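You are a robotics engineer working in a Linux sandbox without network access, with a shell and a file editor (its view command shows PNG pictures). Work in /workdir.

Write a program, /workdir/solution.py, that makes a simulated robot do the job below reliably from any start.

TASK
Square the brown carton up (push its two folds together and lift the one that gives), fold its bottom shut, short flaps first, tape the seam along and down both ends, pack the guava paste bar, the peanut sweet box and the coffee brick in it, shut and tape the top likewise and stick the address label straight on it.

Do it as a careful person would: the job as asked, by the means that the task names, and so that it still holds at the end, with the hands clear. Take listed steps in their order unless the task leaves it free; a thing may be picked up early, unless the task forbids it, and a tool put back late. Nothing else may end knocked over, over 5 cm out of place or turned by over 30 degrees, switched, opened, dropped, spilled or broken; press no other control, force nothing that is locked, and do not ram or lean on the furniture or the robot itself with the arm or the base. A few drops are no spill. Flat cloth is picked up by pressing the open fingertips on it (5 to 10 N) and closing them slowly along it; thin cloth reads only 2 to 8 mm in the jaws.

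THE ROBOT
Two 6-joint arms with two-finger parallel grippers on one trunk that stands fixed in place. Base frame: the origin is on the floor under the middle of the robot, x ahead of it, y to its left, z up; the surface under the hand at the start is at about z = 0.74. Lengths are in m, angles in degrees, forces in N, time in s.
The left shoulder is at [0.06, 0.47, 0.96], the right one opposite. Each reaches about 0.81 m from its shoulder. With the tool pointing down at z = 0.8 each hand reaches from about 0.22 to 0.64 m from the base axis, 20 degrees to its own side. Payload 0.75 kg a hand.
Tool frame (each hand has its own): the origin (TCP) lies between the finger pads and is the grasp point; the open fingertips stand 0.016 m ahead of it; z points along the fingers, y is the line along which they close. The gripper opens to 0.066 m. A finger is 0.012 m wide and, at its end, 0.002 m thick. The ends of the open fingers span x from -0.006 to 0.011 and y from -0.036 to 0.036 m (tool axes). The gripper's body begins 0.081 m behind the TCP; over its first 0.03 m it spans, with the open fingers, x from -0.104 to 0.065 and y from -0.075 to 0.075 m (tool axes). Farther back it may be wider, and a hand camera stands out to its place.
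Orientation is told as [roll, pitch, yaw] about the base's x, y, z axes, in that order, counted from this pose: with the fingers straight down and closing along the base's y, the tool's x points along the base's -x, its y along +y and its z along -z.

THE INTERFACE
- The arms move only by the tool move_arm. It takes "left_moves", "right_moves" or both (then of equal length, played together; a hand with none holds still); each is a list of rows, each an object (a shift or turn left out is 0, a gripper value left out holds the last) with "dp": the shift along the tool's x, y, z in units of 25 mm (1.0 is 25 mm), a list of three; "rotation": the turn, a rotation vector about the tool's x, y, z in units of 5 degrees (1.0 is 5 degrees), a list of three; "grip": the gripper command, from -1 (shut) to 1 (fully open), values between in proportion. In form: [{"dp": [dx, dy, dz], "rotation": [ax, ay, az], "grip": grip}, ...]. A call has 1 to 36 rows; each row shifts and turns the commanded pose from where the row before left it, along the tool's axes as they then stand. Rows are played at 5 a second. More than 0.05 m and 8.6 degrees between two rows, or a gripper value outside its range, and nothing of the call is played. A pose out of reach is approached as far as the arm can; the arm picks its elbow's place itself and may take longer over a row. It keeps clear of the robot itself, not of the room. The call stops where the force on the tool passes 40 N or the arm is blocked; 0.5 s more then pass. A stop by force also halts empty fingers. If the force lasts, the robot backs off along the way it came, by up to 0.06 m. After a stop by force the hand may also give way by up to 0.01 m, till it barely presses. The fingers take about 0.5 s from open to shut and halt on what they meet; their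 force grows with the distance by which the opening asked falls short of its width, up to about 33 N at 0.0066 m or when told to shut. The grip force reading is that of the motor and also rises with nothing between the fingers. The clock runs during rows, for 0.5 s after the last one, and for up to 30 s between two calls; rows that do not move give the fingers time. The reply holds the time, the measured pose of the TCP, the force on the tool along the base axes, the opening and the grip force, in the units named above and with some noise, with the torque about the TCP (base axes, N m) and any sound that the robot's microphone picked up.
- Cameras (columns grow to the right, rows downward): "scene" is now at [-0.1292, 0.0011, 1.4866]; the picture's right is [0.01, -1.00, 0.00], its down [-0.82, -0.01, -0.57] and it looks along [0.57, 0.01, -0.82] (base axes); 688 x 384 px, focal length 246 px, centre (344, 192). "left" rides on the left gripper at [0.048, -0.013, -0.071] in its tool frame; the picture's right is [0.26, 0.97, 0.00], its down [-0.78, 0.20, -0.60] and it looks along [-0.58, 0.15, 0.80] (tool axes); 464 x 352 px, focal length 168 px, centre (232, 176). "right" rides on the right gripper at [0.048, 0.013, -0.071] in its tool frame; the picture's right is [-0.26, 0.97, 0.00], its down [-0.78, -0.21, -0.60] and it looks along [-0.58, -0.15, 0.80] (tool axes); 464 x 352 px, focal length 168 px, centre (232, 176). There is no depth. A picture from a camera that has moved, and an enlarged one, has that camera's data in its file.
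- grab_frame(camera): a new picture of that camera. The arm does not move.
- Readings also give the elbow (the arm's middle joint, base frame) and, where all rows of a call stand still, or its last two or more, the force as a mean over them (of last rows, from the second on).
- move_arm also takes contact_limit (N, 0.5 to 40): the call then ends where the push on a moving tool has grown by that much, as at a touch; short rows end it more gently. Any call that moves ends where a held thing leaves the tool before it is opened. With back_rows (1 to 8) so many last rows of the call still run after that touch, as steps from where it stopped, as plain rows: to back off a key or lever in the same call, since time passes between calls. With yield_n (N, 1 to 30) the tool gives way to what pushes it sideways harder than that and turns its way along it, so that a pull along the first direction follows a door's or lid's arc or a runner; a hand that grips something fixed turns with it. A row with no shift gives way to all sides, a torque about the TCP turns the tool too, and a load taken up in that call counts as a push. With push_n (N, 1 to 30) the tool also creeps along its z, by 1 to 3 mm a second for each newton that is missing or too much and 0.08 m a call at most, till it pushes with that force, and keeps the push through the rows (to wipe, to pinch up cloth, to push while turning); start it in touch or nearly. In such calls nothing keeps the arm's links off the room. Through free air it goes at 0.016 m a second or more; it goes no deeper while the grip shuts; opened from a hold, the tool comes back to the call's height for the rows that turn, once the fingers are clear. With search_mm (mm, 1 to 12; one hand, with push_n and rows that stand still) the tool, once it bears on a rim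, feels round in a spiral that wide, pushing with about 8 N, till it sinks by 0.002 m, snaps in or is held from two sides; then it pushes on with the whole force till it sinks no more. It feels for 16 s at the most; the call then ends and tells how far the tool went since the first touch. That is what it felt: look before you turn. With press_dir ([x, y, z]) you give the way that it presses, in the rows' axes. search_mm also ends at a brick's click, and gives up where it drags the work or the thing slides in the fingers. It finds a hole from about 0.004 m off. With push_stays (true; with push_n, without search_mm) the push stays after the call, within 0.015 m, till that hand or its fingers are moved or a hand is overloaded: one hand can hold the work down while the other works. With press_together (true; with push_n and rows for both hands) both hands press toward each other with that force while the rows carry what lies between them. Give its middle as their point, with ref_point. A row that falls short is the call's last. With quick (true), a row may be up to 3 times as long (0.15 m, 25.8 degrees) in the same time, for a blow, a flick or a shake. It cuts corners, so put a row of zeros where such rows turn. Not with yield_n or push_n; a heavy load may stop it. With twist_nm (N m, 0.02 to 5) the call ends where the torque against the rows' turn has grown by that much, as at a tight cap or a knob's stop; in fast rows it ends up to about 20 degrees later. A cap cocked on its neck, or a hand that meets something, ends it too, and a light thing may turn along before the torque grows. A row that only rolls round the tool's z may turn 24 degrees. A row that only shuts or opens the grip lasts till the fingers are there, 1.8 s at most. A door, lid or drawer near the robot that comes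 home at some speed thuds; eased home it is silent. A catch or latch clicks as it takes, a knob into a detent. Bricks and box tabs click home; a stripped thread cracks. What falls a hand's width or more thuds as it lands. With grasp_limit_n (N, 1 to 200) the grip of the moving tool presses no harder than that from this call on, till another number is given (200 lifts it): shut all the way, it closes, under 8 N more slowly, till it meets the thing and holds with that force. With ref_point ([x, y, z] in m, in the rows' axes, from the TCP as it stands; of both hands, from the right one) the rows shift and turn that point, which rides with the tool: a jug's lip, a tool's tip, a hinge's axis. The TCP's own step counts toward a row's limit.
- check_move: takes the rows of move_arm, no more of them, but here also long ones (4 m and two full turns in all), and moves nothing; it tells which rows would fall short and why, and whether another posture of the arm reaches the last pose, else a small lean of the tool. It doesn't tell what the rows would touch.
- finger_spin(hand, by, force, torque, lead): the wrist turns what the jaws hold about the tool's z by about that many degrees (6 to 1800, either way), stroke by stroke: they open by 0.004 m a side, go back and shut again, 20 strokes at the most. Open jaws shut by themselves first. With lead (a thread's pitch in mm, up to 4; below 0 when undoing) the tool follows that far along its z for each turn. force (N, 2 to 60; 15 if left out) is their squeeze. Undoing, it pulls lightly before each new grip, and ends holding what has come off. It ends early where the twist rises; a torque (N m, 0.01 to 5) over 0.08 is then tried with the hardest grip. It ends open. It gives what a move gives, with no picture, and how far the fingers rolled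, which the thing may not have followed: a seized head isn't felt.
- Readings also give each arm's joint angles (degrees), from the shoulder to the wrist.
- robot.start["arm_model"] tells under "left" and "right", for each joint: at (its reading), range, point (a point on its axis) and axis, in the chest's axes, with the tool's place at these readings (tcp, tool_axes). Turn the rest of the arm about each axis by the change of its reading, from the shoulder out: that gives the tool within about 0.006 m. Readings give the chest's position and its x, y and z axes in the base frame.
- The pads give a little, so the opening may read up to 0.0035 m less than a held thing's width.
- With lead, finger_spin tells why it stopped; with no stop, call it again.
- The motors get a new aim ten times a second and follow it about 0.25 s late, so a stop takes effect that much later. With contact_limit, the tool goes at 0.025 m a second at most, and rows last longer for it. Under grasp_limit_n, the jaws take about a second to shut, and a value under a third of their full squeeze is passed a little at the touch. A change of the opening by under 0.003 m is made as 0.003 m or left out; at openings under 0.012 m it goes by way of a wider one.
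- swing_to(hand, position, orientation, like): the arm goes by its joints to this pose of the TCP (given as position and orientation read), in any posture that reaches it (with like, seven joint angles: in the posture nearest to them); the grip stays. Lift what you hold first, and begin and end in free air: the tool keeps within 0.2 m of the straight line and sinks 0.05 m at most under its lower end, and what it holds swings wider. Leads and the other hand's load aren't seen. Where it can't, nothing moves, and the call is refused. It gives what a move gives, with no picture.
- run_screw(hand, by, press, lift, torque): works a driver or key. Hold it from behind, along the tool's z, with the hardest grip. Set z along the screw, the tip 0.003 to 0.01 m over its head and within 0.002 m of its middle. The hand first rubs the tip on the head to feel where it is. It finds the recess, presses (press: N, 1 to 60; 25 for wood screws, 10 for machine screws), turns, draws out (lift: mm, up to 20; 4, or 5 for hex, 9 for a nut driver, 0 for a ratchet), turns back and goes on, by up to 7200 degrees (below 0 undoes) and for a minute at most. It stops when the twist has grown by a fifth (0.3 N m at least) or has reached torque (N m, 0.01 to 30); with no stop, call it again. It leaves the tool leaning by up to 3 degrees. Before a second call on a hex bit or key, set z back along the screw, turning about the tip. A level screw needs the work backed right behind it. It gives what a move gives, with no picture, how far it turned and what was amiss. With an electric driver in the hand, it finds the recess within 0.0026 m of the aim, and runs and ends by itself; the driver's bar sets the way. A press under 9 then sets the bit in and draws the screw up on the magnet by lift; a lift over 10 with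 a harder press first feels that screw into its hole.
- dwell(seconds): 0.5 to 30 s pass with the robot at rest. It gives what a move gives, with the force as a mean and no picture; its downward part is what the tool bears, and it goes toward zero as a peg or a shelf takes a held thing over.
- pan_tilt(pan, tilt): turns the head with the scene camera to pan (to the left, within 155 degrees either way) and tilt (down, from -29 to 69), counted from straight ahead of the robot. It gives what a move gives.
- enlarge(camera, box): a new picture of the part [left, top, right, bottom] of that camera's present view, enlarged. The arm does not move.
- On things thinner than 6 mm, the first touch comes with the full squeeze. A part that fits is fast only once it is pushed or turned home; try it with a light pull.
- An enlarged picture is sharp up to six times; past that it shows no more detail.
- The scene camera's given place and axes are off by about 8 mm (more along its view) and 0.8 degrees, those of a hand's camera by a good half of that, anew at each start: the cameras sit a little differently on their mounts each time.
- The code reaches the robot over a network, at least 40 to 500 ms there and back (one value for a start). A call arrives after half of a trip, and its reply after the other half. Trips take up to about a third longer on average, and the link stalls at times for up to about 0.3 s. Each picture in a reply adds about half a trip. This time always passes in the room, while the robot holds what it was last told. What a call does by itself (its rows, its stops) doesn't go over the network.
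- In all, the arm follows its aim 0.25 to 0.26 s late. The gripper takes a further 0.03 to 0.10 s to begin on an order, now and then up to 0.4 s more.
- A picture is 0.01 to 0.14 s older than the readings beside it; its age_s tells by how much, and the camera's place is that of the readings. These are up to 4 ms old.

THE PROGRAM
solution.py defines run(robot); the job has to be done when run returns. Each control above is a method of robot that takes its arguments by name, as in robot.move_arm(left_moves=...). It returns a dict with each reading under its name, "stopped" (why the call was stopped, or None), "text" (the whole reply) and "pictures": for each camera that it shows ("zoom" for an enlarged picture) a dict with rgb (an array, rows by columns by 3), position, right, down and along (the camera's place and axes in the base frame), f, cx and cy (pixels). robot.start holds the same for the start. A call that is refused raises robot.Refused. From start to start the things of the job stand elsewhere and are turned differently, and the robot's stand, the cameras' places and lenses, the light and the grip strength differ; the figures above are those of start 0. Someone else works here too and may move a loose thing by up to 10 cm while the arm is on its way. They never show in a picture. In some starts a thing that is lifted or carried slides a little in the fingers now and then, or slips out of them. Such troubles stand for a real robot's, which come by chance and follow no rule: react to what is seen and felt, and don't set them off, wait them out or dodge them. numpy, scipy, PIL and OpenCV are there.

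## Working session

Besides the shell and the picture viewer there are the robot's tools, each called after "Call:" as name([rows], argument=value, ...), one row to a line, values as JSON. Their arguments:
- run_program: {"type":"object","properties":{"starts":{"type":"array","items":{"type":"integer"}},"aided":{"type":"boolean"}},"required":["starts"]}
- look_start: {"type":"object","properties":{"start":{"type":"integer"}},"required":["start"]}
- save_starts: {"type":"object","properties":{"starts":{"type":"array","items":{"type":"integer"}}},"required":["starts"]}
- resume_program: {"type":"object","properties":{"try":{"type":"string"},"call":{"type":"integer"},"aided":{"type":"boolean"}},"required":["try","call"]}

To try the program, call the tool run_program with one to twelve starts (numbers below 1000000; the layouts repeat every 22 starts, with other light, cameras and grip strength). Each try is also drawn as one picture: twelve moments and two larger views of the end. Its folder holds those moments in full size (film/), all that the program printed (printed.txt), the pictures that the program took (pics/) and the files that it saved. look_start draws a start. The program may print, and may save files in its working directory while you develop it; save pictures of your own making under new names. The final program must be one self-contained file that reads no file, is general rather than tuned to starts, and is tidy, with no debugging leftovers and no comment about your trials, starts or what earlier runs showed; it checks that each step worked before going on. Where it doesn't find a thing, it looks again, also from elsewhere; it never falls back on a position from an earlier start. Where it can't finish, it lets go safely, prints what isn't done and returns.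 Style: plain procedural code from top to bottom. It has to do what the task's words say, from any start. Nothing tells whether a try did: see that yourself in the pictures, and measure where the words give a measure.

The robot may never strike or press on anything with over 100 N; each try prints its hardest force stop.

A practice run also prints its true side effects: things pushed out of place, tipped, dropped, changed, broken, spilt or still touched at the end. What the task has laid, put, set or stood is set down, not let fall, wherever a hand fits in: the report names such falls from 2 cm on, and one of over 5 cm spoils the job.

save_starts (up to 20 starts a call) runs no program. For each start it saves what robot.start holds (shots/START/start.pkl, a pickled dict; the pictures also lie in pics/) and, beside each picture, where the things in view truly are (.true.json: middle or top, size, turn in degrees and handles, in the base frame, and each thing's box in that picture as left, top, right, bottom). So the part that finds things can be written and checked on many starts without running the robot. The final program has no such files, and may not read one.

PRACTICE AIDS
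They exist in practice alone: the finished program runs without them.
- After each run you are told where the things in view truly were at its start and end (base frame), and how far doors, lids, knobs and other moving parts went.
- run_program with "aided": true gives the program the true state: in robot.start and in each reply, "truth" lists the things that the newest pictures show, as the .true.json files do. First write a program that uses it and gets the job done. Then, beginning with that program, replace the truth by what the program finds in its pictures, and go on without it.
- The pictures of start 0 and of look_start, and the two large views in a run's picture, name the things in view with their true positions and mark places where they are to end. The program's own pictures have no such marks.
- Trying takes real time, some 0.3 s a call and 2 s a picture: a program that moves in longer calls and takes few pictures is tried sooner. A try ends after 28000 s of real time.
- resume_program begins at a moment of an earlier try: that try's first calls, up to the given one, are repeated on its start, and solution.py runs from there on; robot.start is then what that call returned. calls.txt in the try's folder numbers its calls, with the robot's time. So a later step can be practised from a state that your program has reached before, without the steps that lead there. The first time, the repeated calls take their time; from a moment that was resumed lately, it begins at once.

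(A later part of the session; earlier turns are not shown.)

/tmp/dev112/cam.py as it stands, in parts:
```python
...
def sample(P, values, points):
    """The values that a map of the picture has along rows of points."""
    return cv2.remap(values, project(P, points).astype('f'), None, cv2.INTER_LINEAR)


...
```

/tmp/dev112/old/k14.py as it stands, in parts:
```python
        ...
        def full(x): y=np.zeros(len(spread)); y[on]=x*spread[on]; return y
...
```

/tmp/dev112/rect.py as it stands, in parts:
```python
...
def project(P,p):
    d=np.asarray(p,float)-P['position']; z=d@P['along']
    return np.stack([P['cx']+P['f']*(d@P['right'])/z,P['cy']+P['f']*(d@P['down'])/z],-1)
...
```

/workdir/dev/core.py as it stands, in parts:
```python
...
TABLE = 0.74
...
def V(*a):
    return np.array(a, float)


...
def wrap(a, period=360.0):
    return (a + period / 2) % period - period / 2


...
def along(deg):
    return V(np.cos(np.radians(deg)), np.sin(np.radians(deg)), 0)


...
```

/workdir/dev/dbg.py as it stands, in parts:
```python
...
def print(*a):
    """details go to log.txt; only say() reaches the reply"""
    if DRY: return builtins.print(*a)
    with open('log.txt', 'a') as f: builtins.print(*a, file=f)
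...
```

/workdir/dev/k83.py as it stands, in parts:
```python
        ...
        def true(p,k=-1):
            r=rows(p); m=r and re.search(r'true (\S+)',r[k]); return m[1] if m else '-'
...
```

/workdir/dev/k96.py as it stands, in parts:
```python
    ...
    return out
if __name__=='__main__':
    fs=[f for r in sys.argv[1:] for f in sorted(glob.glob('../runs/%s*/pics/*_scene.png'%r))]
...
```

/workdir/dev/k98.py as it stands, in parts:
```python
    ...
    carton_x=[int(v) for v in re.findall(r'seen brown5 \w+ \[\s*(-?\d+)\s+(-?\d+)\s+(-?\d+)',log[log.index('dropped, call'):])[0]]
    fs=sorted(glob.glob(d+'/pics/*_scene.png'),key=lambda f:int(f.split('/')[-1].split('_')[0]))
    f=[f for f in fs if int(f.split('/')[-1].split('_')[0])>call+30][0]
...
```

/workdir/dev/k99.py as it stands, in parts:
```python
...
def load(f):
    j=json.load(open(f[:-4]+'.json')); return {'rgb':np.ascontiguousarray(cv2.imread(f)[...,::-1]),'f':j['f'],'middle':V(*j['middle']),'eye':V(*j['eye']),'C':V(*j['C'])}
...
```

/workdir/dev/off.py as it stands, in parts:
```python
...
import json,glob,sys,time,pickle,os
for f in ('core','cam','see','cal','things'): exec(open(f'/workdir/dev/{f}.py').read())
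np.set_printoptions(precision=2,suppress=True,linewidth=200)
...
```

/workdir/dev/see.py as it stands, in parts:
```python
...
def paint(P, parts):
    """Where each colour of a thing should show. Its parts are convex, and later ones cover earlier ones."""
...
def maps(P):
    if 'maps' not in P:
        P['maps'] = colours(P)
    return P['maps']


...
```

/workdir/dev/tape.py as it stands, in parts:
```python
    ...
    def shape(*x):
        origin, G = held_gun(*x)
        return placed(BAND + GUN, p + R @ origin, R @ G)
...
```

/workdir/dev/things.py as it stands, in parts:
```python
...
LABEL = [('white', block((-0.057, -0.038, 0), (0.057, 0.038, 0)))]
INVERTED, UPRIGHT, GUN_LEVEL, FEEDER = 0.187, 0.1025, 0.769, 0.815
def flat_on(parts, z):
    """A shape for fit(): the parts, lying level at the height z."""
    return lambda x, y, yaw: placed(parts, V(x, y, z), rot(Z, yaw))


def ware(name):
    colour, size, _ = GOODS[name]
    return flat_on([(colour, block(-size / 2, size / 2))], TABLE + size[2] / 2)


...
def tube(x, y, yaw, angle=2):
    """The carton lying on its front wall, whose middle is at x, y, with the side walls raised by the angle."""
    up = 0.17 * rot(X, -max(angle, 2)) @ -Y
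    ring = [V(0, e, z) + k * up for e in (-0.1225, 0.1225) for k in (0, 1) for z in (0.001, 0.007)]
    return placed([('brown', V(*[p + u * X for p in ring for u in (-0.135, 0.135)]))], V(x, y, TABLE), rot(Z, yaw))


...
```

View /tmp/m.png

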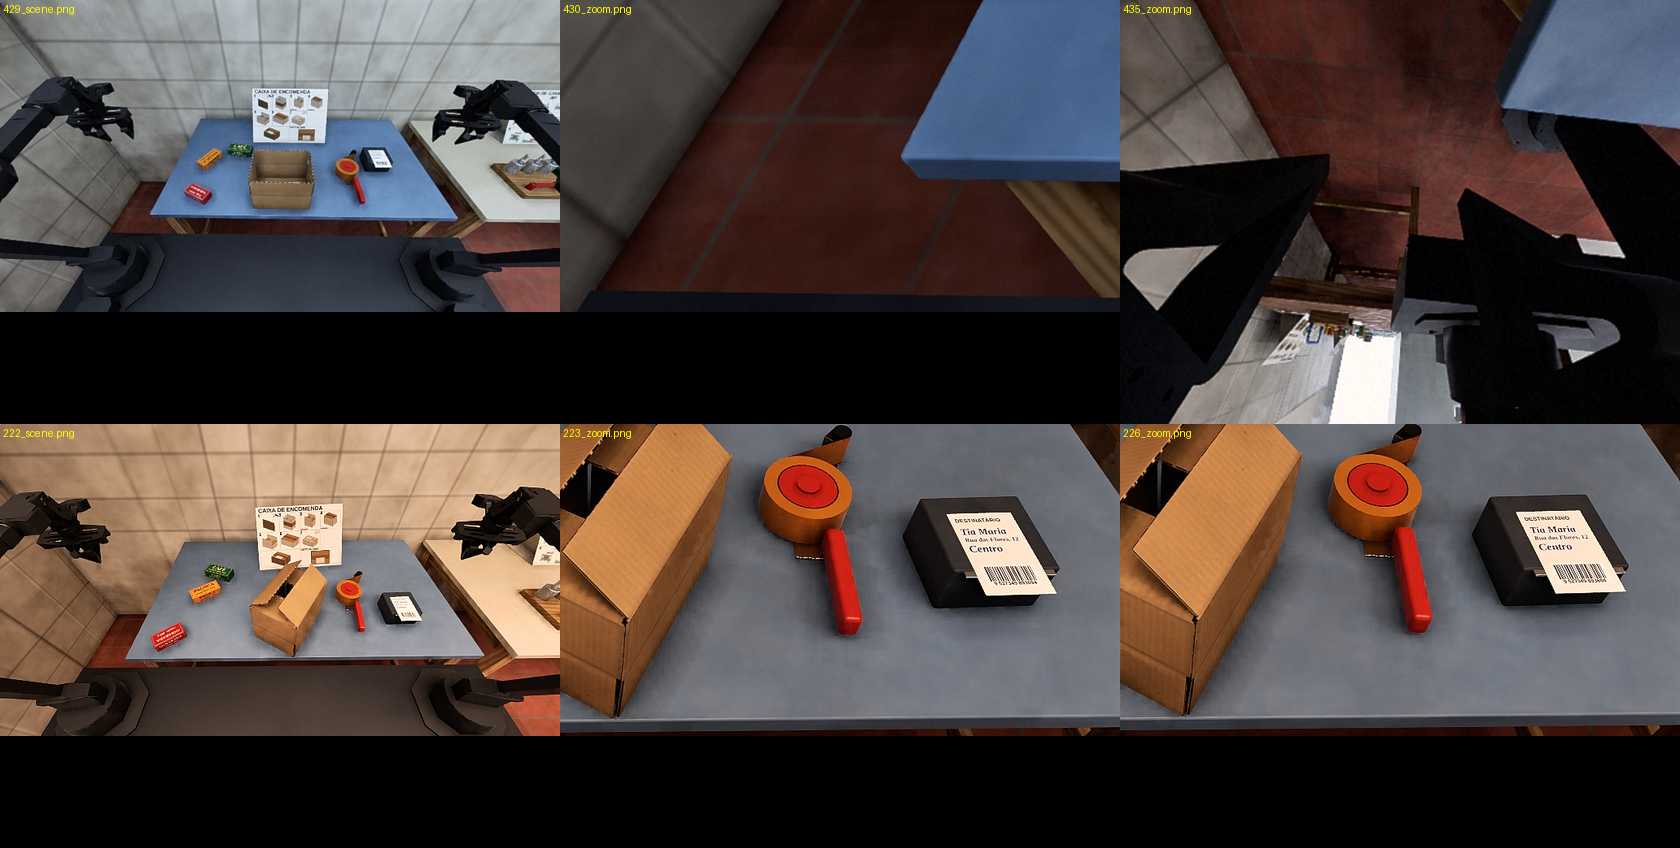

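Call:
save_starts(starts=[8001,8002,8003,8004,8005,8006,8007,8008,8009,8010,8011,8012,8013,8014,8015,8016,8017,8018,8019,8020])

```text
shots/8001: start.pkl, pics/000_scene.true.json, pics/000_right.true.json, pics/000_left.true.json
shots/8002: start.pkl, pics/000_scene.true.json, pics/000_right.true.json, pics/000_left.true.json
shots/8003: start.pkl, pics/000_scene.true.json, pics/000_right.true.json, pics/000_left.true.json
shots/8004: start.pkl, pics/000_scene.true.json, pics/000_right.true.json, pics/000_left.true.json
shots/8005: start.pkl, pics/000_scene.true.json, pics/000_right.true.json, pics/000_left.true.json
shots/8006: start.pkl, pics/000_scene.true.json, pics/000_right.true.json, pics/000_left.true.json
shots/8007: start.pkl, pics/000_scene.true.json, pics/000_right.true.json, pics/000_left.true.json
shots/8008: start.pkl, pics/000_scene.true.json, pics/000_right.true.json, pics/000_left.true.json
shots/8009: start.pkl, pics/000_scene.true.json, pics/000_right.true.json, pics/000_left.true.json
shots/8010: start.pkl, pics/000_scene.true.json, pics/000_right.true.json, pics/000_left.true.json
shots/8011: start.pkl, pics/000_scene.true.json, pics/000_right.true.json, pics/000_left.true.json
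shots/8012: start.pkl, pics/000_scene.true.json, pics/000_right.true.json, pics/000_left.true.json
shots/8013: start.pkl, pics/000_scene.true.json, pics/000_right.true.json, pics/000_left.true.json
shots/8014: start.pkl, pics/000_scene.true.json, pics/000_right.true.json, pics/000_left.true.json
shots/8015: start.pkl, pics/000_scene.true.json, pics/000_right.true.json, pics/000_left.true.json
shots/8016: start.pkl, pics/000_scene.true.json, pics/000_right.true.json, pics/000_left.true.json
shots/8017: start.pkl, pics/000_scene.true.json, pics/000_right.true.json, pics/000_left.true.json
shots/8018: start.pkl, pics/000_scene.true.json, pics/000_right.true.json, pics/000_left.true.json
shots/8019: start.pkl, pics/000_scene.true.json, pics/000_right.true.json, pics/000_left.true.json
shots/8020: start.pkl, pics/000_scene.true.json, pics/000_right.true.json, pics/000_left.true.json
```

```bash
cd /workdir; ls shots | tr '\n' ' '; ls shots/8001 shots/8001/pics; nproc; cat dev/cal.py; diff dev/old/f161/see.py dev/see.py
```

```text
0 1 10 11 12 13 14 15 16 17 18 19 2 20 21 3 4 41 44 45 46 47 48 49 5 50 51 52 53 54 55 56 57 58 59 6 60 61 62 7 8 8001 8002 8003 8004 8005 8006 8007 8008 8009 8010 8011 8012 8013 8014 8015 8016 8017 8018 8019 8020 9 shots/8001:
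pics
start.pkl

shots/8001/pics:
000_left.json
000_left.png
000_left.true.json
000_right.json
000_right.png
000_right.true.json
000_scene.json
000_scene.png
000_scene.true.json
2


# ---------------------------------------------------------------- calibration on the leaflet

LEAFLET, FACING = V(0.76, 0, 0.87), V(0.87, 0, -0.5)
VIEWS = [(-5, -5, 135, 100, 50, -20), (-5, 5, 130, 90, 70, -130), (45, 20, 55, -25, 85, -135), (55, -10, 125, -70, 50, -100),
         (55, -10, 125, -80, 35, -30), (52, 20, 110, -90, 50, 115), (35, 15, 50, 20, 75, 135)]


def grey(P):
    return cv2.cvtColor(P['rgb'], cv2.COLOR_RGB2GRAY)


def warp(image, H, size):
    return cv2.warpPerspective(image, H, size, flags=cv2.INTER_CUBIC | cv2.WARP_INVERSE_MAP)


def detail(image):
    """The picture's fine print, at the same contrast everywhere."""
    image = cv2.GaussianBlur(image.astype('f'), (0, 0), 1.6)
    image -= cv2.GaussianBlur(image, (0, 0), 6)
    return np.clip(128 + 50 * image / np.sqrt(cv2.GaussianBlur(image ** 2, (0, 0), 8) + 25), 0, 255).astype(np.uint8)


def same_print(A, B):
    """Pixels of two pictures that show the same points of the leaflet, or None."""
    a, b, size = grey(A), grey(B), A['rgb'].shape[1::-1]
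    square = V((0, 0), (1, 0), (0, 1), (1, 1)) * 200 + 100
    H = cv2.findHomography(square + 150, project(B, land(A, square, LEAFLET, FACING)))[0]
    sift = cv2.SIFT_create()
    ka, da = sift.detectAndCompute(cv2.GaussianBlur(a, (0, 0), 1), None)
    kb, db = sift.detectAndCompute(warp(b, H, (size[0] + 300, size[1] + 300)), None)
    if min(len(ka), len(kb)) < 20:
        return None
    good = [m for m, other in cv2.BFMatcher().knnMatch(da, db, k=2) if m.distance < 0.8 * other.distance]
    pa, pb = V(*[ka[m.queryIdx].pt for m in good]), V(*[kb[m.trainIdx].pt for m in good])
    corners = cv2.goodFeaturesToTrack(detail(a), 250, 0.05, 10, blockSize=9)
    clear = cv2.erode((cv2.medianBlur(b, 11) > 35).astype(np.uint8), np.ones((5, 5)), borderValue=0)
    for tolerance in (3, 1, 1):
        G, fits = cv2.findHomography(pa, pb, cv2.RANSAC, tolerance) if len(pa) > 20 else (None, None)
        if G is None or fits.sum() < 20:
            return None
        found = pa[fits[:, 0] > 0], cv2.perspectiveTransform(pb[fits[:, 0] > 0][None], H)[0]
        H = H @ G
        free = cv2.erode(warp(clear, H, size), np.ones((25, 25)))[tuple(corners[:, 0, ::-1].astype(int).T)] > 0
        moved, tracked, error = cv2.calcOpticalFlowPyrLK(detail(a), detail(warp(b, H, size)), corners, None, maxLevel=1)
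        keep = free & (tracked[:, 0] > 0) & (error[:, 0] < 22)
        pa, pb = corners[keep, 0], moved[keep, 0]
    return found


def adjust(sightings):
    """Find the joint offsets and camera seats with which all pairs of pictures agree. Returns the miss in pixels."""
    spread = np.r_[[0.008, 0.008, 0.015, 0.8, 0.8, 0.8], [0.2, 30, 30], [2, 0.5, 0.5, 4, 3, 3, 0.004, 0.004, 0.006, 0.5, 0.5, 0.5] * 2]
    def unpack(x):
        scene, sheet, *arms = np.split(x * spread, (6, 9, 15, 21, 27))
        return sheet, dict(zip(HANDS, arms[::2])), dict(zip(HANDS, arms[1::2]), scene=scene)
    def misses(x):
        sheet, *errors = unpack(x)
        plane = LEAFLET + sheet[0] * X, turned(V(0, *sheet[1:])) @ FACING
        return np.concatenate([(project(posed(B, *errors), land(posed(A, *errors), a, *plane)) - b).ravel() * 4 / np.sqrt(len(a))
                               for A, B, a, b in sightings])
    x = np.zeros(len(spread))
    for loss in ('linear', 'soft_l1'):
        x = least_squares(lambda x: np.r_[misses(x), x], x, loss=loss, max_nfev=30).x
    _, S['offset'], S['mount'] = unpack(x)
    return np.median(np.abs(misses(x)))


def calibrate():
    """Learn where the hands and cameras truly are, by looking at the leaflet from many postures."""
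    take(S['robot'].pan_tilt(pan=0, tilt=45))
    park(*HANDS)
    for camera in S['mount']:
        picture(camera)
    reference, sightings = close_up(LEAFLET, 0.76), []
    for q in VIEWS:
        glide({h: q * SENSE[h] for h in HANDS})
        wait(0.5)
        for P in [close_up(LEAFLET, 0.7, h) for h in HANDS]:
            pair = same_print(reference, P)
            if pair:
                sightings.append((reference, P, *pair))
    glide({h: PARK * SENSE[h] for h in HANDS})
    require(len(sightings) >= 6 and adjust(sightings) < 0.5, 'the cameras do not agree about the leaflet'); calibrated(sightings)
    park(*HANDS)
11c11
<              'not blue': ~blue & (sat > 0.15)}
---
>              'not blue': ~blue & (sat > 0.15), 'grey': (sat < np.where(blue, 0.15, 0.3)) & (val > 0.33) & (val < 0.8)}
15c15,16
<     for name, tint in (('red', red | (hue > 290) | shows['brown']), ('orange', warm & (val > 0.75)), ('green', green | shows['brown']), ('not blue', sat < 0.15)):
---
>     for name, tint in (('red', red | (hue > 290) | shows['brown']), ('orange', warm & (val > 0.75)), ('green', green | shows['brown']), ('not blue', sat < 0.15),
>                        ('grey', shows['brown'])):
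17c18
<     return {name: (values * ~hidden).astype('f') for name, values in result.items()}
---
>     return {name: (values * (~hidden | shows[name] & (name == 'grey'))).astype('f') for name, values in result.items()}
79,82c80,81
<     """The best of these turns and the best place for a thing, trying each patch of its colour in that region of the table."""
<     colour = shape(0, 0, *turns[0])[-1][0]
<     _, _, stats, patches = cv2.connectedComponentsWithStats((maps(P)[colour] > 0).astype(np.uint8))
<     guesses = []
---
>     """Guesses at a thing in that region of the table, from the patches of its colours: the best for each form that it may have."""
>     patches, guesses = {'grey': np.zeros((0, 2))}, []
84,86c83,95
<         middle = shape(0, 0, *turn)[-1][1].mean(0)
<         guesses += [V(*(p - middle)[:2], *turn) for p in land(P, patches[1:][stats[1:, 4] > 40], middle) if within(p, region)]
<     return guesses and [max(guesses, key=lambda g: support(P, shape(*g)))]
---
>         for colour, points in dict(shape(0, 0, *turn)).items():
>             if colour not in patches:
>                 _, _, stats, middles = cv2.connectedComponentsWithStats((maps(P)[colour] > 0).astype(np.uint8))
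>                 patches[colour] = middles[1:][stats[1:, 4] > 40]
>             guesses += [V(*p[:2], *turn) for p in land(P, patches[colour], points.mean(0)) - points.mean(0) if within(p, region)]
>     best = {}
>     for guess in sorted(guesses, key=lambda g: -support(P, shape(*g))):
>         best.setdefault(tuple(guess[3:]), guess)
>     return best.values()
> 
> 
> def framed(P, parts):
>     return all(within(project(P, points.mean(0)), (0, P['rgb'].shape[1::-1])) for _, points in parts)
```

Call:
save_starts(starts=[8021,8022,8023,8024,8025,8026,8027,8028,8029,8030,8031,8032,8033,8034,8035,8036,8037,8038,8039,8040])

```text
shots/8021: start.pkl, pics/000_scene.true.json, pics/000_right.true.json, pics/000_left.true.json
shots/8022: start.pkl, pics/000_scene.true.json, pics/000_right.true.json, pics/000_left.true.json
shots/8023: start.pkl, pics/000_scene.true.json, pics/000_right.true.json, pics/000_left.true.json
shots/8024: start.pkl, pics/000_scene.true.json, pics/000_right.true.json, pics/000_left.true.json
shots/8025: start.pkl, pics/000_scene.true.json, pics/000_right.true.json, pics/000_left.true.json
shots/8026: start.pkl, pics/000_scene.true.json, pics/000_right.true.json, pics/000_left.true.json
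shots/8027: start.pkl, pics/000_scene.true.json, pics/000_right.true.json, pics/000_left.true.json
shots/8028: start.pkl, pics/000_scene.true.json, pics/000_right.true.json, pics/000_left.true.json
shots/8029: start.pkl, pics/000_scene.true.json, pics/000_right.true.json, pics/000_left.true.json
shots/8030: start.pkl, pics/000_scene.true.json, pics/000_right.true.json, pics/000_left.true.json
shots/8031: start.pkl, pics/000_scene.true.json, pics/000_right.true.json, pics/000_left.true.json
shots/8032: start.pkl, pics/000_scene.true.json, pics/000_right.true.json, pics/000_left.true.json
shots/8033: start.pkl, pics/000_scene.true.json, pics/000_right.true.json, pics/000_left.true.json
shots/8034: start.pkl, pics/000_scene.true.json, pics/000_right.true.json, pics/000_left.true.json
shots/8035: start.pkl, pics/000_scene.true.json, pics/000_right.true.json, pics/000_left.true.json
shots/8036: start.pkl, pics/000_scene.true.json, pics/000_right.true.json, pics/000_left.true.json
shots/8037: start.pkl, pics/000_scene.true.json, pics/000_right.true.json, pics/000_left.true.json
shots/8038: start.pkl, pics/000_scene.true.json, pics/000_right.true.json, pics/000_left.true.json
shots/8039: start.pkl, pics/000_scene.true.json, pics/000_right.true.json, pics/000_left.true.json
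shots/8040: start.pkl, pics/000_scene.true.json, pics/000_right.true.json, pics/000_left.true.json
```

Call:
save_starts(starts=[8041,8042,8043,8044,8045,8046,8047,8048,8049,8050,8051,8052,8053,8054,8055,8056,8057,8058,8059,8060])

```text
shots/8041: start.pkl, pics/000_scene.true.json, pics/000_right.true.json, pics/000_left.true.json
shots/8042: start.pkl, pics/000_scene.true.json, pics/000_right.true.json, pics/000_left.true.json
shots/8043: start.pkl, pics/000_scene.true.json, pics/000_right.true.json, pics/000_left.true.json
shots/8044: start.pkl, pics/000_scene.true.json, pics/000_right.true.json, pics/000_left.true.json
shots/8045: start.pkl, pics/000_scene.true.json, pics/000_right.true.json, pics/000_left.true.json
shots/8046: start.pkl, pics/000_scene.true.json, pics/000_right.true.json, pics/000_left.true.json
shots/8047: start.pkl, pics/000_scene.true.json, pics/000_right.true.json, pics/000_left.true.json
shots/8048: start.pkl, pics/000_scene.true.json, pics/000_right.true.json, pics/000_left.true.json
shots/8049: start.pkl, pics/000_scene.true.json, pics/000_right.true.json, pics/000_left.true.json
shots/8050: start.pkl, pics/000_scene.true.json, pics/000_right.true.json, pics/000_left.true.json
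shots/8051: start.pkl, pics/000_scene.true.json, pics/000_right.true.json, pics/000_left.true.json
shots/8052: start.pkl, pics/000_scene.true.json, pics/000_right.true.json, pics/000_left.true.json
shots/8053: start.pkl, pics/000_scene.true.json, pics/000_right.true.json, pics/000_left.true.json
shots/8054: start.pkl, pics/000_scene.true.json, pics/000_right.true.json, pics/000_left.true.json
shots/8055: start.pkl, pics/000_scene.true.json, pics/000_right.true.json, pics/000_left.true.json
shots/8056: start.pkl, pics/000_scene.true.json, pics/000_right.true.json, pics/000_left.true.json
shots/8057: start.pkl, pics/000_scene.true.json, pics/000_right.true.json, pics/000_left.true.json
shots/8058: start.pkl, pics/000_scene.true.json, pics/000_right.true.json, pics/000_left.true.json
shots/8059: start.pkl, pics/000_scene.true.json, pics/000_right.true.json, pics/000_left.true.json
shots/8060: start.pkl, pics/000_scene.true.json, pics/000_right.true.json, pics/000_left.true.json
```

```bash
cd /workdir; python3 -c "
import json;J=json.load(open('shots/8001/pics/000_scene.true.json'));print(str(J)[:900])"; ls runs/173_start6011/pics | head -8; cat runs/173_start6011/pics/222_scene.json | head -c 500; cat dev/label.py; sed -n 1,50p dev/sq.py
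```

```text
{'time_s': 0.0, 'things': [{'name': 'guava paste bar', 'centre': [0.323, 0.377, 0.759], 'size': [0.11, 0.055, 0.038], 'yaw': 45.0, 'tilt': 0, 'foot_top_z': [0.74, 0.778], 'box': [246, 189, 277, 226]}, {'name': 'brown carton inside', 'top': [0.405, 0.11, 0.828], 'size': [0.228, 0.158], 'yaw': -90.0}, {'name': 'peanut sweet box', 'centre': [0.44, 0.335, 0.759], 'size': [0.125, 0.056, 0.038], 'yaw': -94.0, 'tilt': 0, 'foot_top_z': [0.74, 0.778], 'box': [265, 169, 306, 195]}, {'name': 'coffee brick', 'centre': [0.635, 0.339, 0.761], 'size': [0.13, 0.057, 0.042], 'yaw': -147.0, 'tilt': 0, 'foot_top_z': [0.74, 0.782], 'box': [290, 130, 314, 160]}, {'name': 'address label', 'centre': [0.525, -0.43, 0.815], 'size': [0.076, 0.114, 0.0], 'yaw': -90.0, 'tilt': 0, 'foot_top_z': [0.814, 0.816], 'box': [510, 173, 542, 205]}, {'name': 'brown carton back bottom flap', 'centre': [0.356, -0.06, 0.752], 'h
000_left.json
000_left.png
000_right.json
000_right.png
000_scene.json
000_scene.png
004_left.json
004_left.png
{"position": [-0.1183, 0.0001, 1.5015], "right": [0.0012, -1.0, 0.0], "down": [-0.7074, -0.0008, -0.7068], "along": [0.7068, 0.0008, -0.7074], "f": 272.0, "cx": 344.0, "cy": 192.0, "age_s": 0.025}

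# ---------------------------------------------------------------- the label

PEELING, LAYING = V(0, 0, 0, -90, 0, 90), V(0, 0, 0, 50, 0, 90)


def label_pose(c, yaw, skew, e, z, slant):
    """The right hand's fingertips, e from the near end of a label at c and z over it, when the label slants down from them."""
    point = c + (e - 0.057) * along(yaw) - 0.012 * along(yaw + 90) + z * Z
    return tip(point, rot(Z, yaw) @ rot(Y, slant) @ rot(Z, skew) @ frame(X, Z))


def label_place():
    """The middle and turn that the label is to have: on the carton's right flap, along the seam."""
    m, yaw = carton_place()
    return m - 0.042 * along(yaw) + (UPRIGHT + 0.002) * Z, yaw - 90


def peel_label():
    """Pinch the label's free end and peel it off its feeder."""
    def spare(skew):
        poses = [label_pose(c, x[2], skew, *w) for w in ((-0.03, 0.04, 18), (0.013, 0.006, 18), (0.033, 0.1, 28), (0.033, 0.17, 25))]
        return min(min(margin('right', pose, PEELING), abs(joints('right', pose, PEELING)[4]) - 10) for pose in poses) - 0.2 * abs(skew - 50)
    def at(*w):
        return label_pose(c, x[2], skew, *w)
    x = find('label', flat_on(LABEL, FEEDER), range(-60, 61, 15), -1, 0.5)
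    c = V(*x[:2], FEEDER)
    skew = max(range(25, 76, 5), key=spare); tell('skew', skew, spare(skew))
    swing('right', back(at(0, 0.03, 18), 0.06), PEELING)
    go('right', back(at(0.013, 0.006, 18), 0.05), grip=0.1, speed=0.05)
    arrive('right')
    stays(flat_on(LABEL, FEEDER), x, 0.5)
    go('right', at(0.013, 0.006, 18), speed=0.04, hold=1)
    grip('right', -1, grasp_limit_n=200); sh('shut','right'); snap('pinch',c,0.35)
    S['taken']['right'], S['skew'] = (S['goal']['right'], S['q']['right']), skew
    go('right', [at(*w) for w in ((0.015, 0.02, 22), (0.022, 0.04, 27), (0.033, 0.065, 28), (0.033, 0.1, 28))], speed=0.04)
    go('right', at(0.033, 0.17, 25), speed=0.08); snap('peeled',c+0.1*Z,0.4)
    if confirm(flat_on(LABEL, FEEDER), x, 0.5) is not None:
        del S['taken']['right']
        raise Trouble('the label is still on its feeder')


def label_on_carton():
    """The middle and turn of the label that lies on the carton."""
    find_carton()
    c, yaw = label_place()
    x = confirm(flat_on(LABEL, c[2]), V(*c[:2], yaw), 0.5); x is None or tell('label', (x - V(*c[:2], yaw)) * (1000, 1000, 1)); snap('label',c,0.4)
    require(x is not None and np.linalg.norm(x[:2] - c[:2]) < 0.04, 'the label is not on the carton')
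    require(abs(x[2] - yaw) < 10, 'the label does not lie straight')
    return V(*x[:2], c[2]), x[2]


def lay_label():
    """Set the label's far end on the carton, lower the rest after it, and hold it down while the gluey fingers let go."""
    def at(*w):
        return label_pose(c, yaw, S['skew'], *w)
    def anchor(z):
        return poke(c + 0.02 * along(yaw) + z * Z, yaw - 80, 50)
    if 'right' not in S['taken']:
        carry(LABELLING)
        peel_label()
    find_carton()
    c, yaw = label_place()
    glide({'right': joints('right', at(0.03, 0.13, 25), LAYING)})
    go('right', at(0.03, 0.09, 25), speed=0.05)
    arrive('right'); snap('over',c+0.05*Z,0.4)
    carton_stays()
    for a, slant in ((48, 30), (42, 30), (36, 28), (28, 26), (20, 24), (12, 22), (6, 22)):
        go('right', at(0.114 - 0.1 * np.cos(np.radians(a)), 0.1 * np.sin(np.radians(a)), slant), speed=0.03, hold=1)
    swing('left', back(anchor(0.06), 0.1)); snap('down',c,0.4)
    go('left', anchor(0.03), grip=0)
    learn('left')
    go('left', anchor(0.004), speed=0.04, push=-5 * Z)
    press('left', 8); sh('anchored',*HANDS); snap('anchored',c,0.4)
    grip('right', -0.4)
    del S['taken']['right']
    go('right', back(S['goal']['right'], 0.04), speed=0.02); sh('off',*HANDS); snap('off',c,0.4)
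    shift('right', 0.13 * Z)
    go('left', anchor(0.04), speed=0.05, push=0 * Z)
    withdraw()


def press_label():
    """Dab the label down from end to end."""
    def fingers(e, z):
        return poke(c + e * along(yaw) + z * Z, yaw, 12)
    c, yaw = label_on_carton()
    swing('right', fingers(0.048, 0.1))
    go('right', fingers(0.048, 0.02), grip=0.3)
    arrive('right')
    for e in np.linspace(0.048, -0.048, 8):
        go('right', fingers(e, 0.014), speed=0.05)
        go('right', fingers(e, 0), speed=0.04, push=-7 * Z, hold=2); e>0.04 and sh('dab','right')
        go('right', fingers(e, 0.016), push=0 * Z)
    withdraw()
    label_on_carton()


# ---------------------------------------------------------------- squaring

MIDDLE, FLAT = V(0.42, 0.0, TABLE), 2


def both(value):
    return dict.fromkeys(HANDS, value)


def outline(parts):
    """Points along the edges of a thing, as seen from above."""
    hulls = [cv2.convexHull(points[:, :2].astype('f'))[:, 0] for _, points in parts]
    return np.concatenate([np.linspace(hull, np.roll(hull, 1, 0), 1 + 48 // len(hull)).reshape(-1, 2) for hull in hulls])


def room(x, others):
    """How far other things are from the flat carton, and how far from the fingers that will square it."""
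    points = (others - x[:2]) @ rot(Z, x[2])[:2, :2]
    def gap(low, high):
        d = np.maximum(low - points, points - high)
        return (np.linalg.norm(np.maximum(d, 0), axis=1) + np.minimum(d.max(1), 0)).min()
    return gap(V(-0.135, -0.293), V(0.135, 0.123)), min(gap(V(-0.022, 0), V(0.022, 0.17)), gap(V(-0.055, -0.325), V(0.075, 0)))


def best_place(x, others):
    """The nearest place to which the flat carton can be slid so that the fingers have room and the arms reach well."""
    def merit(goal):
        brushes = min(room(x + (goal - x) * t, others)[0] for t in (0.5, 1)) - min(room(x, others)[0], 0.005)
        return (min(room(goal, others)[1], 0.008) + 2 * min(brushes, 0) - 0.001 * max(abs(goal[2]) - 10, 0)
                - 0.03 * np.linalg.norm((goal - x) * (1, 1, 0.003)) - 0.003 * np.any(goal != x))
    return max([x] + [V(a, x[1] + b, yaw) for a in np.arange(0.375, max(x[0], 0.39), 0.015)
                      for b in np.arange(-0.06, 0.061, 0.01) for yaw in (-10, -5, 0, 5, 10)], key=merit)


def slide_flat(start, goal):
    """Slide the flat carton with the fingertips on it."""
    def hands(x, z):
        return {h: poke(V(*x[:2], TABLE + z) + v * along(x[2] + 90), -SIDE[h] * 50, 20) for h, v in zip(HANDS, (0.08, -0.23))}
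    down = {'push_n': 5, 'press_dir': list(aim(0, 20).T @ -Z)}
    for h in HANDS:
        swing(h, hands(start, 0.15)[h])
    move(**hands(start, 0.06), grips=both(-1))
    stays(tube, start, 0.9, trust=400)
    move(**hands(start, 0.024), speed=0.04, hold=1)
    learn(*HANDS)
    move(**hands(start, 0.022), hold=10, **down); sh('onflat',*HANDS,a=True)
    drag = {h: 2 * unit(hands(goal, 0)[h][0] - hands(start, 0)[h][0]) for h in HANDS}
    move(**hands(start + 0.15 * (goal - start), 0.022), speed=0.03, push=drag, **down)
```

```bash
cd /workdir/dev; cat > k103.py <<'E'
import json,glob,os,sys,pickle
import numpy as np, cv2
for f in ('core','cam','see','cal','things'): exec(open(f'/workdir/dev/{f}.py').read())
np.set_printoptions(precision=2,suppress=True,linewidth=200)
def load(f):
    j=json.load(open(f[:-4]+'.json'))
    return {'rgb':np.ascontiguousarray(cv2.imread(f)[...,::-1]),'f':j['f'],'middle':V(j['cx'],j['cy'])-0.5,'eye':V(*j['position']),'C':np.stack([j['right'],j['down'],j['along']],1)}
def starts():
    d={}
    for f in sorted(glob.glob('../runs/1[3-7]?_start*/pics/000_scene.png')):
        s=int(f.split('start')[1].split('/')[0])
        if os.path.exists(f.replace('scene','left')): d.setdefault(s,os.path.dirname(f))
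    for f in glob.glob('../shots/*/pics'): d[int(f.split('/')[2])]=f
    return d
def hsv(c): return cv2.cvtColor(np.float32(c)[None,None]/255,cv2.COLOR_RGB2HSV)[0,0]
def table(P):
    pts=V(*[[(x,y,TABLE) for x in np.linspace(0.33,0.75,40)] for y in np.linspace(-0.55,0.55,80)])
    px=project(P,pts); ok=np.all((px>0)&(px<V(*P['rgb'].shape[1::-1])-1),-1)&((pts-P['eye'])@P['C'][:,2]>0.05)
    c=sample(P,P['rgb'],pts)[ok].astype(float); c=c[(c[:,2]>c[:,0]*0.98)&(c.max(1)>50)]
    return np.median(c,0)
if __name__=='__main__':
    rows=[]
    for s,d in sorted(starts().items()):
        rows.append((s,*[table(load(d+'/000_%s.png'%c)) for c in ('scene','left','right')]))
    print(len(rows))
    for k,c in enumerate(('scene','left','right')):
        H=np.array([hsv(r[k+1]) for r in rows]); o=np.argsort(H[:,1])
        print(c,'hue',np.percentile(H[:,0],(0,5,50,95,100)),'sat',np.percentile(H[:,1],(0,2,5,25,50,75,95,100)),'val',np.percentile(H[:,2],(0,5,50,95,100)))
        print('   low sat',[(rows[i][0],round(float(H[i,1]),2)) for i in o[:9]],'high',[(rows[i][0],round(float(H[i,1]),2)) for i in o[-4:]], 'dark',[rows[i][0] for i in np.argsort(H[:,2])[:4]], 'bright',[rows[i][0] for i in np.argsort(H[:,2])[-4:]])
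E
python3 k103.py 2>&1 | grep -v Warn
```

```text
178
scene hue [195.56 201.79 210.   215.4  225.  ] sat [0.06 0.17 0.19 0.25 0.28 0.33 0.39 0.45] val [0.4  0.46 0.58 0.74 0.84]
   low sat [(6011, 0.06), (6004, 0.15), (8003, 0.16), (47, 0.16), (41, 0.17), (8033, 0.18), (8055, 0.18), (1002, 0.19), (4004, 0.19)] high [(61, 0.42), (3005, 0.42), (8008, 0.43), (6005, 0.45)] dark [4004, 1013, 54, 1009] bright [3010, 3008, 6002, 5011]
left hue [194.12 202.1  210.   213.92 216.67] sat [0.11 0.18 0.2  0.26 0.3  0.34 0.4  0.43] val [0.26 0.43 0.56 0.73 0.87]
   low sat [(8013, 0.11), (8055, 0.17), (8033, 0.17), (57, 0.17), (41, 0.18), (8005, 0.18), (6011, 0.19), (1011, 0.19), (6004, 0.2)] high [(8023, 0.42), (8008, 0.42), (4001, 0.42), (8015, 0.43)] dark [8001, 8010, 8018, 8040] bright [21, 1012, 1005, 8009]
right hue [195.   201.92 209.29 213.86 215.41] sat [0.14 0.15 0.19 0.25 0.29 0.33 0.4  0.49] val [0.38 0.48 0.61 0.78 0.96]
   low sat [(8009, 0.14), (4004, 0.14), (8035, 0.14), (1, 0.15), (6002, 0.16), (8043, 0.16), (8031, 0.18), (5010, 0.18), (47, 0.19)] high [(8002, 0.42), (8038, 0.43), (3009, 0.44), (8008, 0.49)] dark [8032, 46, 8058, 8010] bright [58, 8044, 6001, 16]
```

```bash
cd /workdir/dev; cat > k104.py <<'E'
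exec(open('k103.py').read().split("if __name__")[0])
def truth(d,c='scene'): return {t['name']:t for t in json.load(open(d+'/000_%s.true.json'%c))['things']}
def med(P,parts,er=3):
    m=np.zeros(P['rgb'].shape[:2],np.uint8)
    for k in paint(P,parts).values(): m|=k
    m=cv2.erode(m,np.ones((er,er))); c=P['rgb'][m>0].astype(float); c=c[c.max(1)>60] if len(c) else c
    return np.median(c,0) if len(c)>25 else np.full(3,np.nan)
def flat(T):
    t=T['brown carton inside']; yaw=t['yaw']+90; return V(*(V(*t['top'])+0.045*along(yaw))[:2],yaw)
rows=[]
for d in sorted(glob.glob('../shots/*/pics')):
    P=load(d+'/000_scene.png'); T=truth(d); r=[table(P)]
    r.append(med(P,tube(*flat(T)),9) if 'brown carton inside' in T else np.full(3,np.nan))
    t=T.get('peanut sweet box'); r.append(med(P,ware('peanut sweet box')(*t['centre'][:2],t['yaw'])) if t else np.full(3,np.nan))
    t=T.get('address label'); r.append(med(P,flat_on(LABEL,FEEDER)(*t['centre'][:2],t['yaw']+90)) if t else np.full(3,np.nan))
    t=T.get('guava paste bar'); r.append(med(P,ware('guava paste bar')(*t['centre'][:2],t['yaw'])) if t else np.full(3,np.nan))
    rows.append(r)
A=np.array(rows); L=np.log(A+1); br=L[...,2]-L[...,0]; gr=L[...,1]-L[...,0]
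print('table median', np.median(A[:,0],0), np.median(br[:,0]), np.median(gr[:,0]))
for k,n in enumerate(('table','carton','peanut','label','guava')):
    ok=np.isfinite(br[:,k])
    for name,v in (('b/r',br),('g/r',gr),('lum',L[...,1])):
        a,b=np.polyfit(v[ok,0],v[ok,k],1); print(n,ok.sum(),name,'mean %.2f sd %.3f slope %.2f resid %.3f'%(v[ok,k].mean(),v[ok,k].std(),a,(v[ok,k]-a*v[ok,0]-b).std()),end=' | ')
    H=np.array([hsv(c) for c in A[ok,k]]); g=np.exp(np.median(L[:,0]-L[:,0,1:2],0)-(L[:,0]-L[:,0,1:2])); W=np.array([hsv(c) for c in (A[:,k]*g)[ok]])
    q=(0,3,50,97,100); print('\n    hue',np.percentile(wrap(H[:,0]),q),'->',np.percentile(wrap(W[:,0]),q),'sat',np.percentile(H[:,1],q),'->',np.percentile(W[:,1],q),'val',np.percentile(H[:,2],q))
E
python3 k104.py 2>&1 | grep -v Warn
```

```text
table median [105.5 126.5 151. ] 0.3510865543247159 0.19011960805636274
table 102 b/r mean 0.35 sd 0.084 slope 1.00 resid 0.000 | table 102 g/r mean 0.19 sd 0.044 slope 1.00 resid 0.000 | table 102 lum mean 4.85 sd 0.149 slope 1.00 resid 0.000 | 
    hue [-164.44 -158.46 -150.   -144.01 -141.67] -> [-150.19 -150.18 -150.14 -150.08 -150.05] sat [0.16 0.18 0.3  0.41 0.43] -> [0.3 0.3 0.3 0.3 0.3] val [0.44 0.45 0.59 0.73 0.78]
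carton 102 b/r mean -0.68 sd 0.093 slope 0.61 resid 0.078 | carton 102 g/r mean -0.24 sd 0.050 slope 0.58 resid 0.043 | carton 102 lum mean 4.99 sd 0.136 slope 0.86 resid 0.044 | 
    hue [27.74 30.01 34.46 39.78 40.62] -> [29.42 31.38 33.83 40.18 43.12] sat [0.33 0.42 0.49 0.58 0.6 ] -> [0.36 0.41 0.51 0.55 0.56] val [0.55 0.59 0.73 0.88 0.95]
peanut 102 b/r mean -1.23 sd 0.208 slope 0.72 resid 0.199 | peanut 102 g/r mean -0.47 sd 0.094 slope 0.68 resid 0.089 | peanut 102 lum mean 4.69 sd 0.172 slope 0.71 resid 0.135 | 
    hue [21.64 22.97 27.68 35.84 39.29] -> [20.91 23.   27.81 36.88 38.76] sat [0.37 0.56 0.72 0.8  0.82] -> [0.4  0.57 0.72 0.79 0.81] val [0.43 0.5  0.69 0.84 0.86]
label 95 b/r mean -0.01 sd 0.048 slope 0.31 resid 0.041 | label 95 g/r mean -0.00 sd 0.030 slope 0.38 resid 0.025 | label 95 lum mean 5.34 sd 0.372 slope -0.10 resid 0.372 | 
    hue [-173.33 -163.24   21.    180.    180.  ] -> [-174.46 -165.41   17.16  141.18  172.13] sat [0.   0.   0.02 0.1  0.28] -> [0.   0.01 0.05 0.13 0.24] val [0.24 0.29 0.97 1.   1.  ]
guava 102 b/r mean -0.95 sd 0.290 slope 0.77 resid 0.282 | guava 102 g/r mean -0.93 sd 0.275 slope 0.55 resid 0.274 | guava 102 lum mean 4.18 sd 0.260 slope 0.78 resid 0.233 | 
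    hue [-31.76 -12.16   0.99   5.07   9.82] -> [-22.49  -8.4    1.     3.7    6.23] sat [0.14 0.33 0.62 0.77 0.82] -> [0.16 0.35 0.63 0.77 0.82] val [0.42 0.45 0.66 0.81 0.84]
```

```bash
cd /workdir/runs; cat 1[3-7]?_start*/log.txt 2>/dev/null | grep -E "^ *seen" | python3 -c "
import sys,re,numpy as np,collections
D=collections.defaultdict(list)
for l in sys.stdin:
    m=re.match(r' *seen (stays )?(\S+) (\S+) .*vis (\S+) col (\S+) spilt (\S+)',l)
    if not m: continue
    v,c,s=map(float,m.groups()[3:])
    if v>0.4 and c>0.77: D[(m[2],m[3] if m[3]=='scene' else 'hand',bool(m[1]))].append((v,c,s))
for k in sorted(D):
    A=np.array(D[k]); print(k,len(A),'col',np.percentile(A[:,1],(0,5,50)).round(2),'spilt',np.percentile(A[:,2],(50,95,99,100)).round(2))
"; ls -d 16[5-9]_start* 17[12]_start* | tr '\n' ' '; cat ../dev/k99.py | head -40
```

```text
('brown1', 'hand', False) 3 col [0.92 0.93 1.  ] spilt [0.   0.19 0.21 0.21]
('brown1', 'scene', False) 540 col [0.97 0.97 0.99] spilt [0.   0.07 0.13 0.72]
('brown1', 'scene', True) 204 col [0.97 0.98 0.99] spilt [0.   0.07 0.1  0.12]
('brown5', 'hand', False) 16 col [0.96 0.96 0.97] spilt [0.02 0.28 0.29 0.29]
('brown5', 'scene', False) 1131 col [0.91 0.97 0.99] spilt [0.04 0.14 0.79 0.81]
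('brown5', 'scene', True) 831 col [0.89 0.97 0.99] spilt [0.03 0.12 0.18 0.59]
('green1', 'hand', True) 38 col [0.88 0.92 0.97] spilt [0. 0. 0. 0.]
('green1', 'scene', False) 230 col [0.85 0.89 0.96] spilt [0. 0. 0. 0.]
('notblue1', 'hand', True) 3 col [1. 1. 1.] spilt [0. 0. 0. 0.]
('notblue3', 'hand', True) 3 col [0.81 0.82 0.92] spilt [0.19 0.24 0.24 0.24]
('orange1', 'hand', True) 29 col [0.81 0.82 0.94] spilt [0.   0.01 0.02 0.02]
('orange1', 'scene', False) 218 col [0.81 0.84 0.95] spilt [0.   0.   0.   0.01]
('red1', 'hand', False) 4 col [0.99 0.99 0.99] spilt [0.29 0.8  0.83 0.84]
('red1', 'hand', True) 30 col [0.84 0.87 0.97] spilt [0.01 0.39 0.59 0.65]
('red1', 'scene', False) 212 col [0.8  0.96 0.98] spilt [0.   0.   0.7  0.73]
('red3', 'hand', False) 138 col [0.78 0.8  0.9 ] spilt [0.34 0.6  0.7  0.76]
('red3', 'hand', True) 144 col [0.79 0.87 0.96] spilt [0.01 0.07 0.1  0.17]
('red3', 'scene', False) 684 col [0.78 0.93 0.96] spilt [0.05 0.06 0.11 0.17]
('red4', 'hand', False) 151 col [0.79 0.83 0.89] spilt [0.12 0.66 0.76 0.79]
('red4', 'hand', True) 22 col [1. 1. 1.] spilt [0. 0. 0. 0.]
('red4', 'scene', False) 80 col [0.8  0.83 0.92] spilt [0.04 0.35 0.37 0.38]
('white1', 'scene', False) 112 col [0.97 0.98 1.  ] spilt [0.   0.15 0.75 0.8 ]
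('white1', 'scene', True) 28 col [0.97 0.99 1.  ] spilt [0.04 0.29 0.68 0.8 ]
165_start5005 166_start5005 167_start0 167_start1 167_start2 167_start3 167_start4 167_start5 167_start6 167_start7 168_start0 168_start10 168_start11 168_start3 168_start4 168_start6 168_start8 168_start9 169_start0 169_start10 169_start11 169_start12 169_start3 169_start4 169_start8 169_start9 171_start11 171_start12 171_start13 171_start14 171_start15 171_start16 171_start17 171_start8 172_start11 import sys,json,glob; sys.path.insert(0,'/workdir')
from solution import *
import solution as so
def load(f):
    j=json.load(open(f[:-4]+'.json')); return {'rgb':np.ascontiguousarray(cv2.imread(f)[...,::-1]),'f':j['f'],'middle':V(*j['middle']),'eye':V(*j['eye']),'C':V(*j['C'])}
G={'167_start0':(0.583,-0.329,165,180),'167_start3':(0.598,-0.345,174,180),'167_start5':(0.55,-0.385,174,180),'167_start6':(0.47,0.03,63,180),'167_start4':(0.43,-0.19,42,270),
'168_start0':(0.74,-0.35,159,270),'168_start3':(0.78,-0.4,-138,180),'168_start4':(0.486,0.011,8,180),'168_start8':(0.572,-0.03,-53,180),'168_start9':(0.69,-0.37,157,270),'168_start10':(0.466,-0.179,-26,180),'168_start11':(0.405,-0.184,-30,270)}
ims=[]
for d,g in G.items():
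    P=load(glob.glob('../runs/%s/*dropped.png'%d)[0]); x=fit([P],lying_gun,V(*g),V(0.004,0.004,2,1)); parts=lying_gun(*x)
    hsv=cv2.cvtColor(cv2.GaussianBlur(P['rgb'].astype('f')/255,(0,0),0.8),cv2.COLOR_RGB2HSV); im=P['rgb'].copy(); out=[]
    for c,m in paint(P,parts).items():
        v=maps(P)[c][m>0]; out.append('%s +%.2f -%.2f hsv %s'%(c,(v>0).mean(),(v<0).mean(),np.median(hsv[m>0],0).round(2)))
        cv2.drawContours(im,cv2.findContours(m,cv2.RETR_LIST,cv2.CHAIN_APPROX_NONE)[0],-1,(0,255,0),1)
    builtins.print(d,np.round(shares([P],parts),2),*out)
    c=project(P,V(*x[:2],0.77)).astype(int); im=np.pad(im,((150,150),(150,150),(0,0))); ims.append(im[c[1]:c[1]+300,c[0]:c[0]+300])
cv2.imwrite('/tmp/m.png',np.vstack([np.hstack(ims[:6]),np.hstack(ims[6:])])[...,::-1])
```

```bash
cd /workdir/dev; grep -E "seen.*white1.*spilt 0\.[3-9]" ../runs/1[3-7]?_start*/log.txt | cut -c1-150 | head -12; cat > k105.py <<'E'
exec(open('k103.py').read().split("if __name__")[0])
D=starts(); ims=[]
for s in (6011,6004,8003,47,41,3010,3008,6002,5011):
    fs=sorted(glob.glob(D[s]+'/*_scene.png')); P=load(fs[min(len(fs)-1,2)]); im=P['rgb'].copy()
    im[maps(P)['white']>0]=(255,0,255); im[(maps(P)['grey']>0)&(maps(P)['white']<=0)]=(0,255,0)
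    c=project(P,V(0.55,0,0.74)).astype(int); a=np.pad(np.hstack([P['rgb'][c[1]-70:c[1]+70,c[0]-20:c[0]+220],im[c[1]-70:c[1]+70,c[0]-20:c[0]+220]]),((0,2),(0,2),(0,0)))
    cv2.putText(a,str(s),(3,14),0,0.5,(255,255,0)); ims.append(a)
cv2.imwrite('/tmp/m.png',np.vstack([np.hstack(ims[k:k+3]) for k in (0,3,6)])[...,::-1])
E
python3 k105.py
```

```text
../runs/145_start1014/log.txt:   seen white1 scene [ 423 -436  -26] moved [ 3 -1  4] vis 0.99 col 1.00 spilt 0.80
../runs/145_start1014/log.txt:   seen white1 scene [ 423 -436  -27] moved [0 0 0] vis 0.99 col 1.00 spilt 0.80
../runs/145_start1014/log.txt:   seen stays white1 scene [ 423 -436  -27] moved [0 0 0] vis 0.99 col 1.00 spilt 0.80
../runs/152_start3010/log.txt:   seen white1 scene [ 553 -485  -31] moved [0 0 0] vis 0.97 col 1.00 spilt 0.32
../runs/152_start3010/log.txt:   seen stays white1 scene [ 553 -485  -30] moved [0 0 0] vis 0.98 col 1.00 spilt 0.34
```

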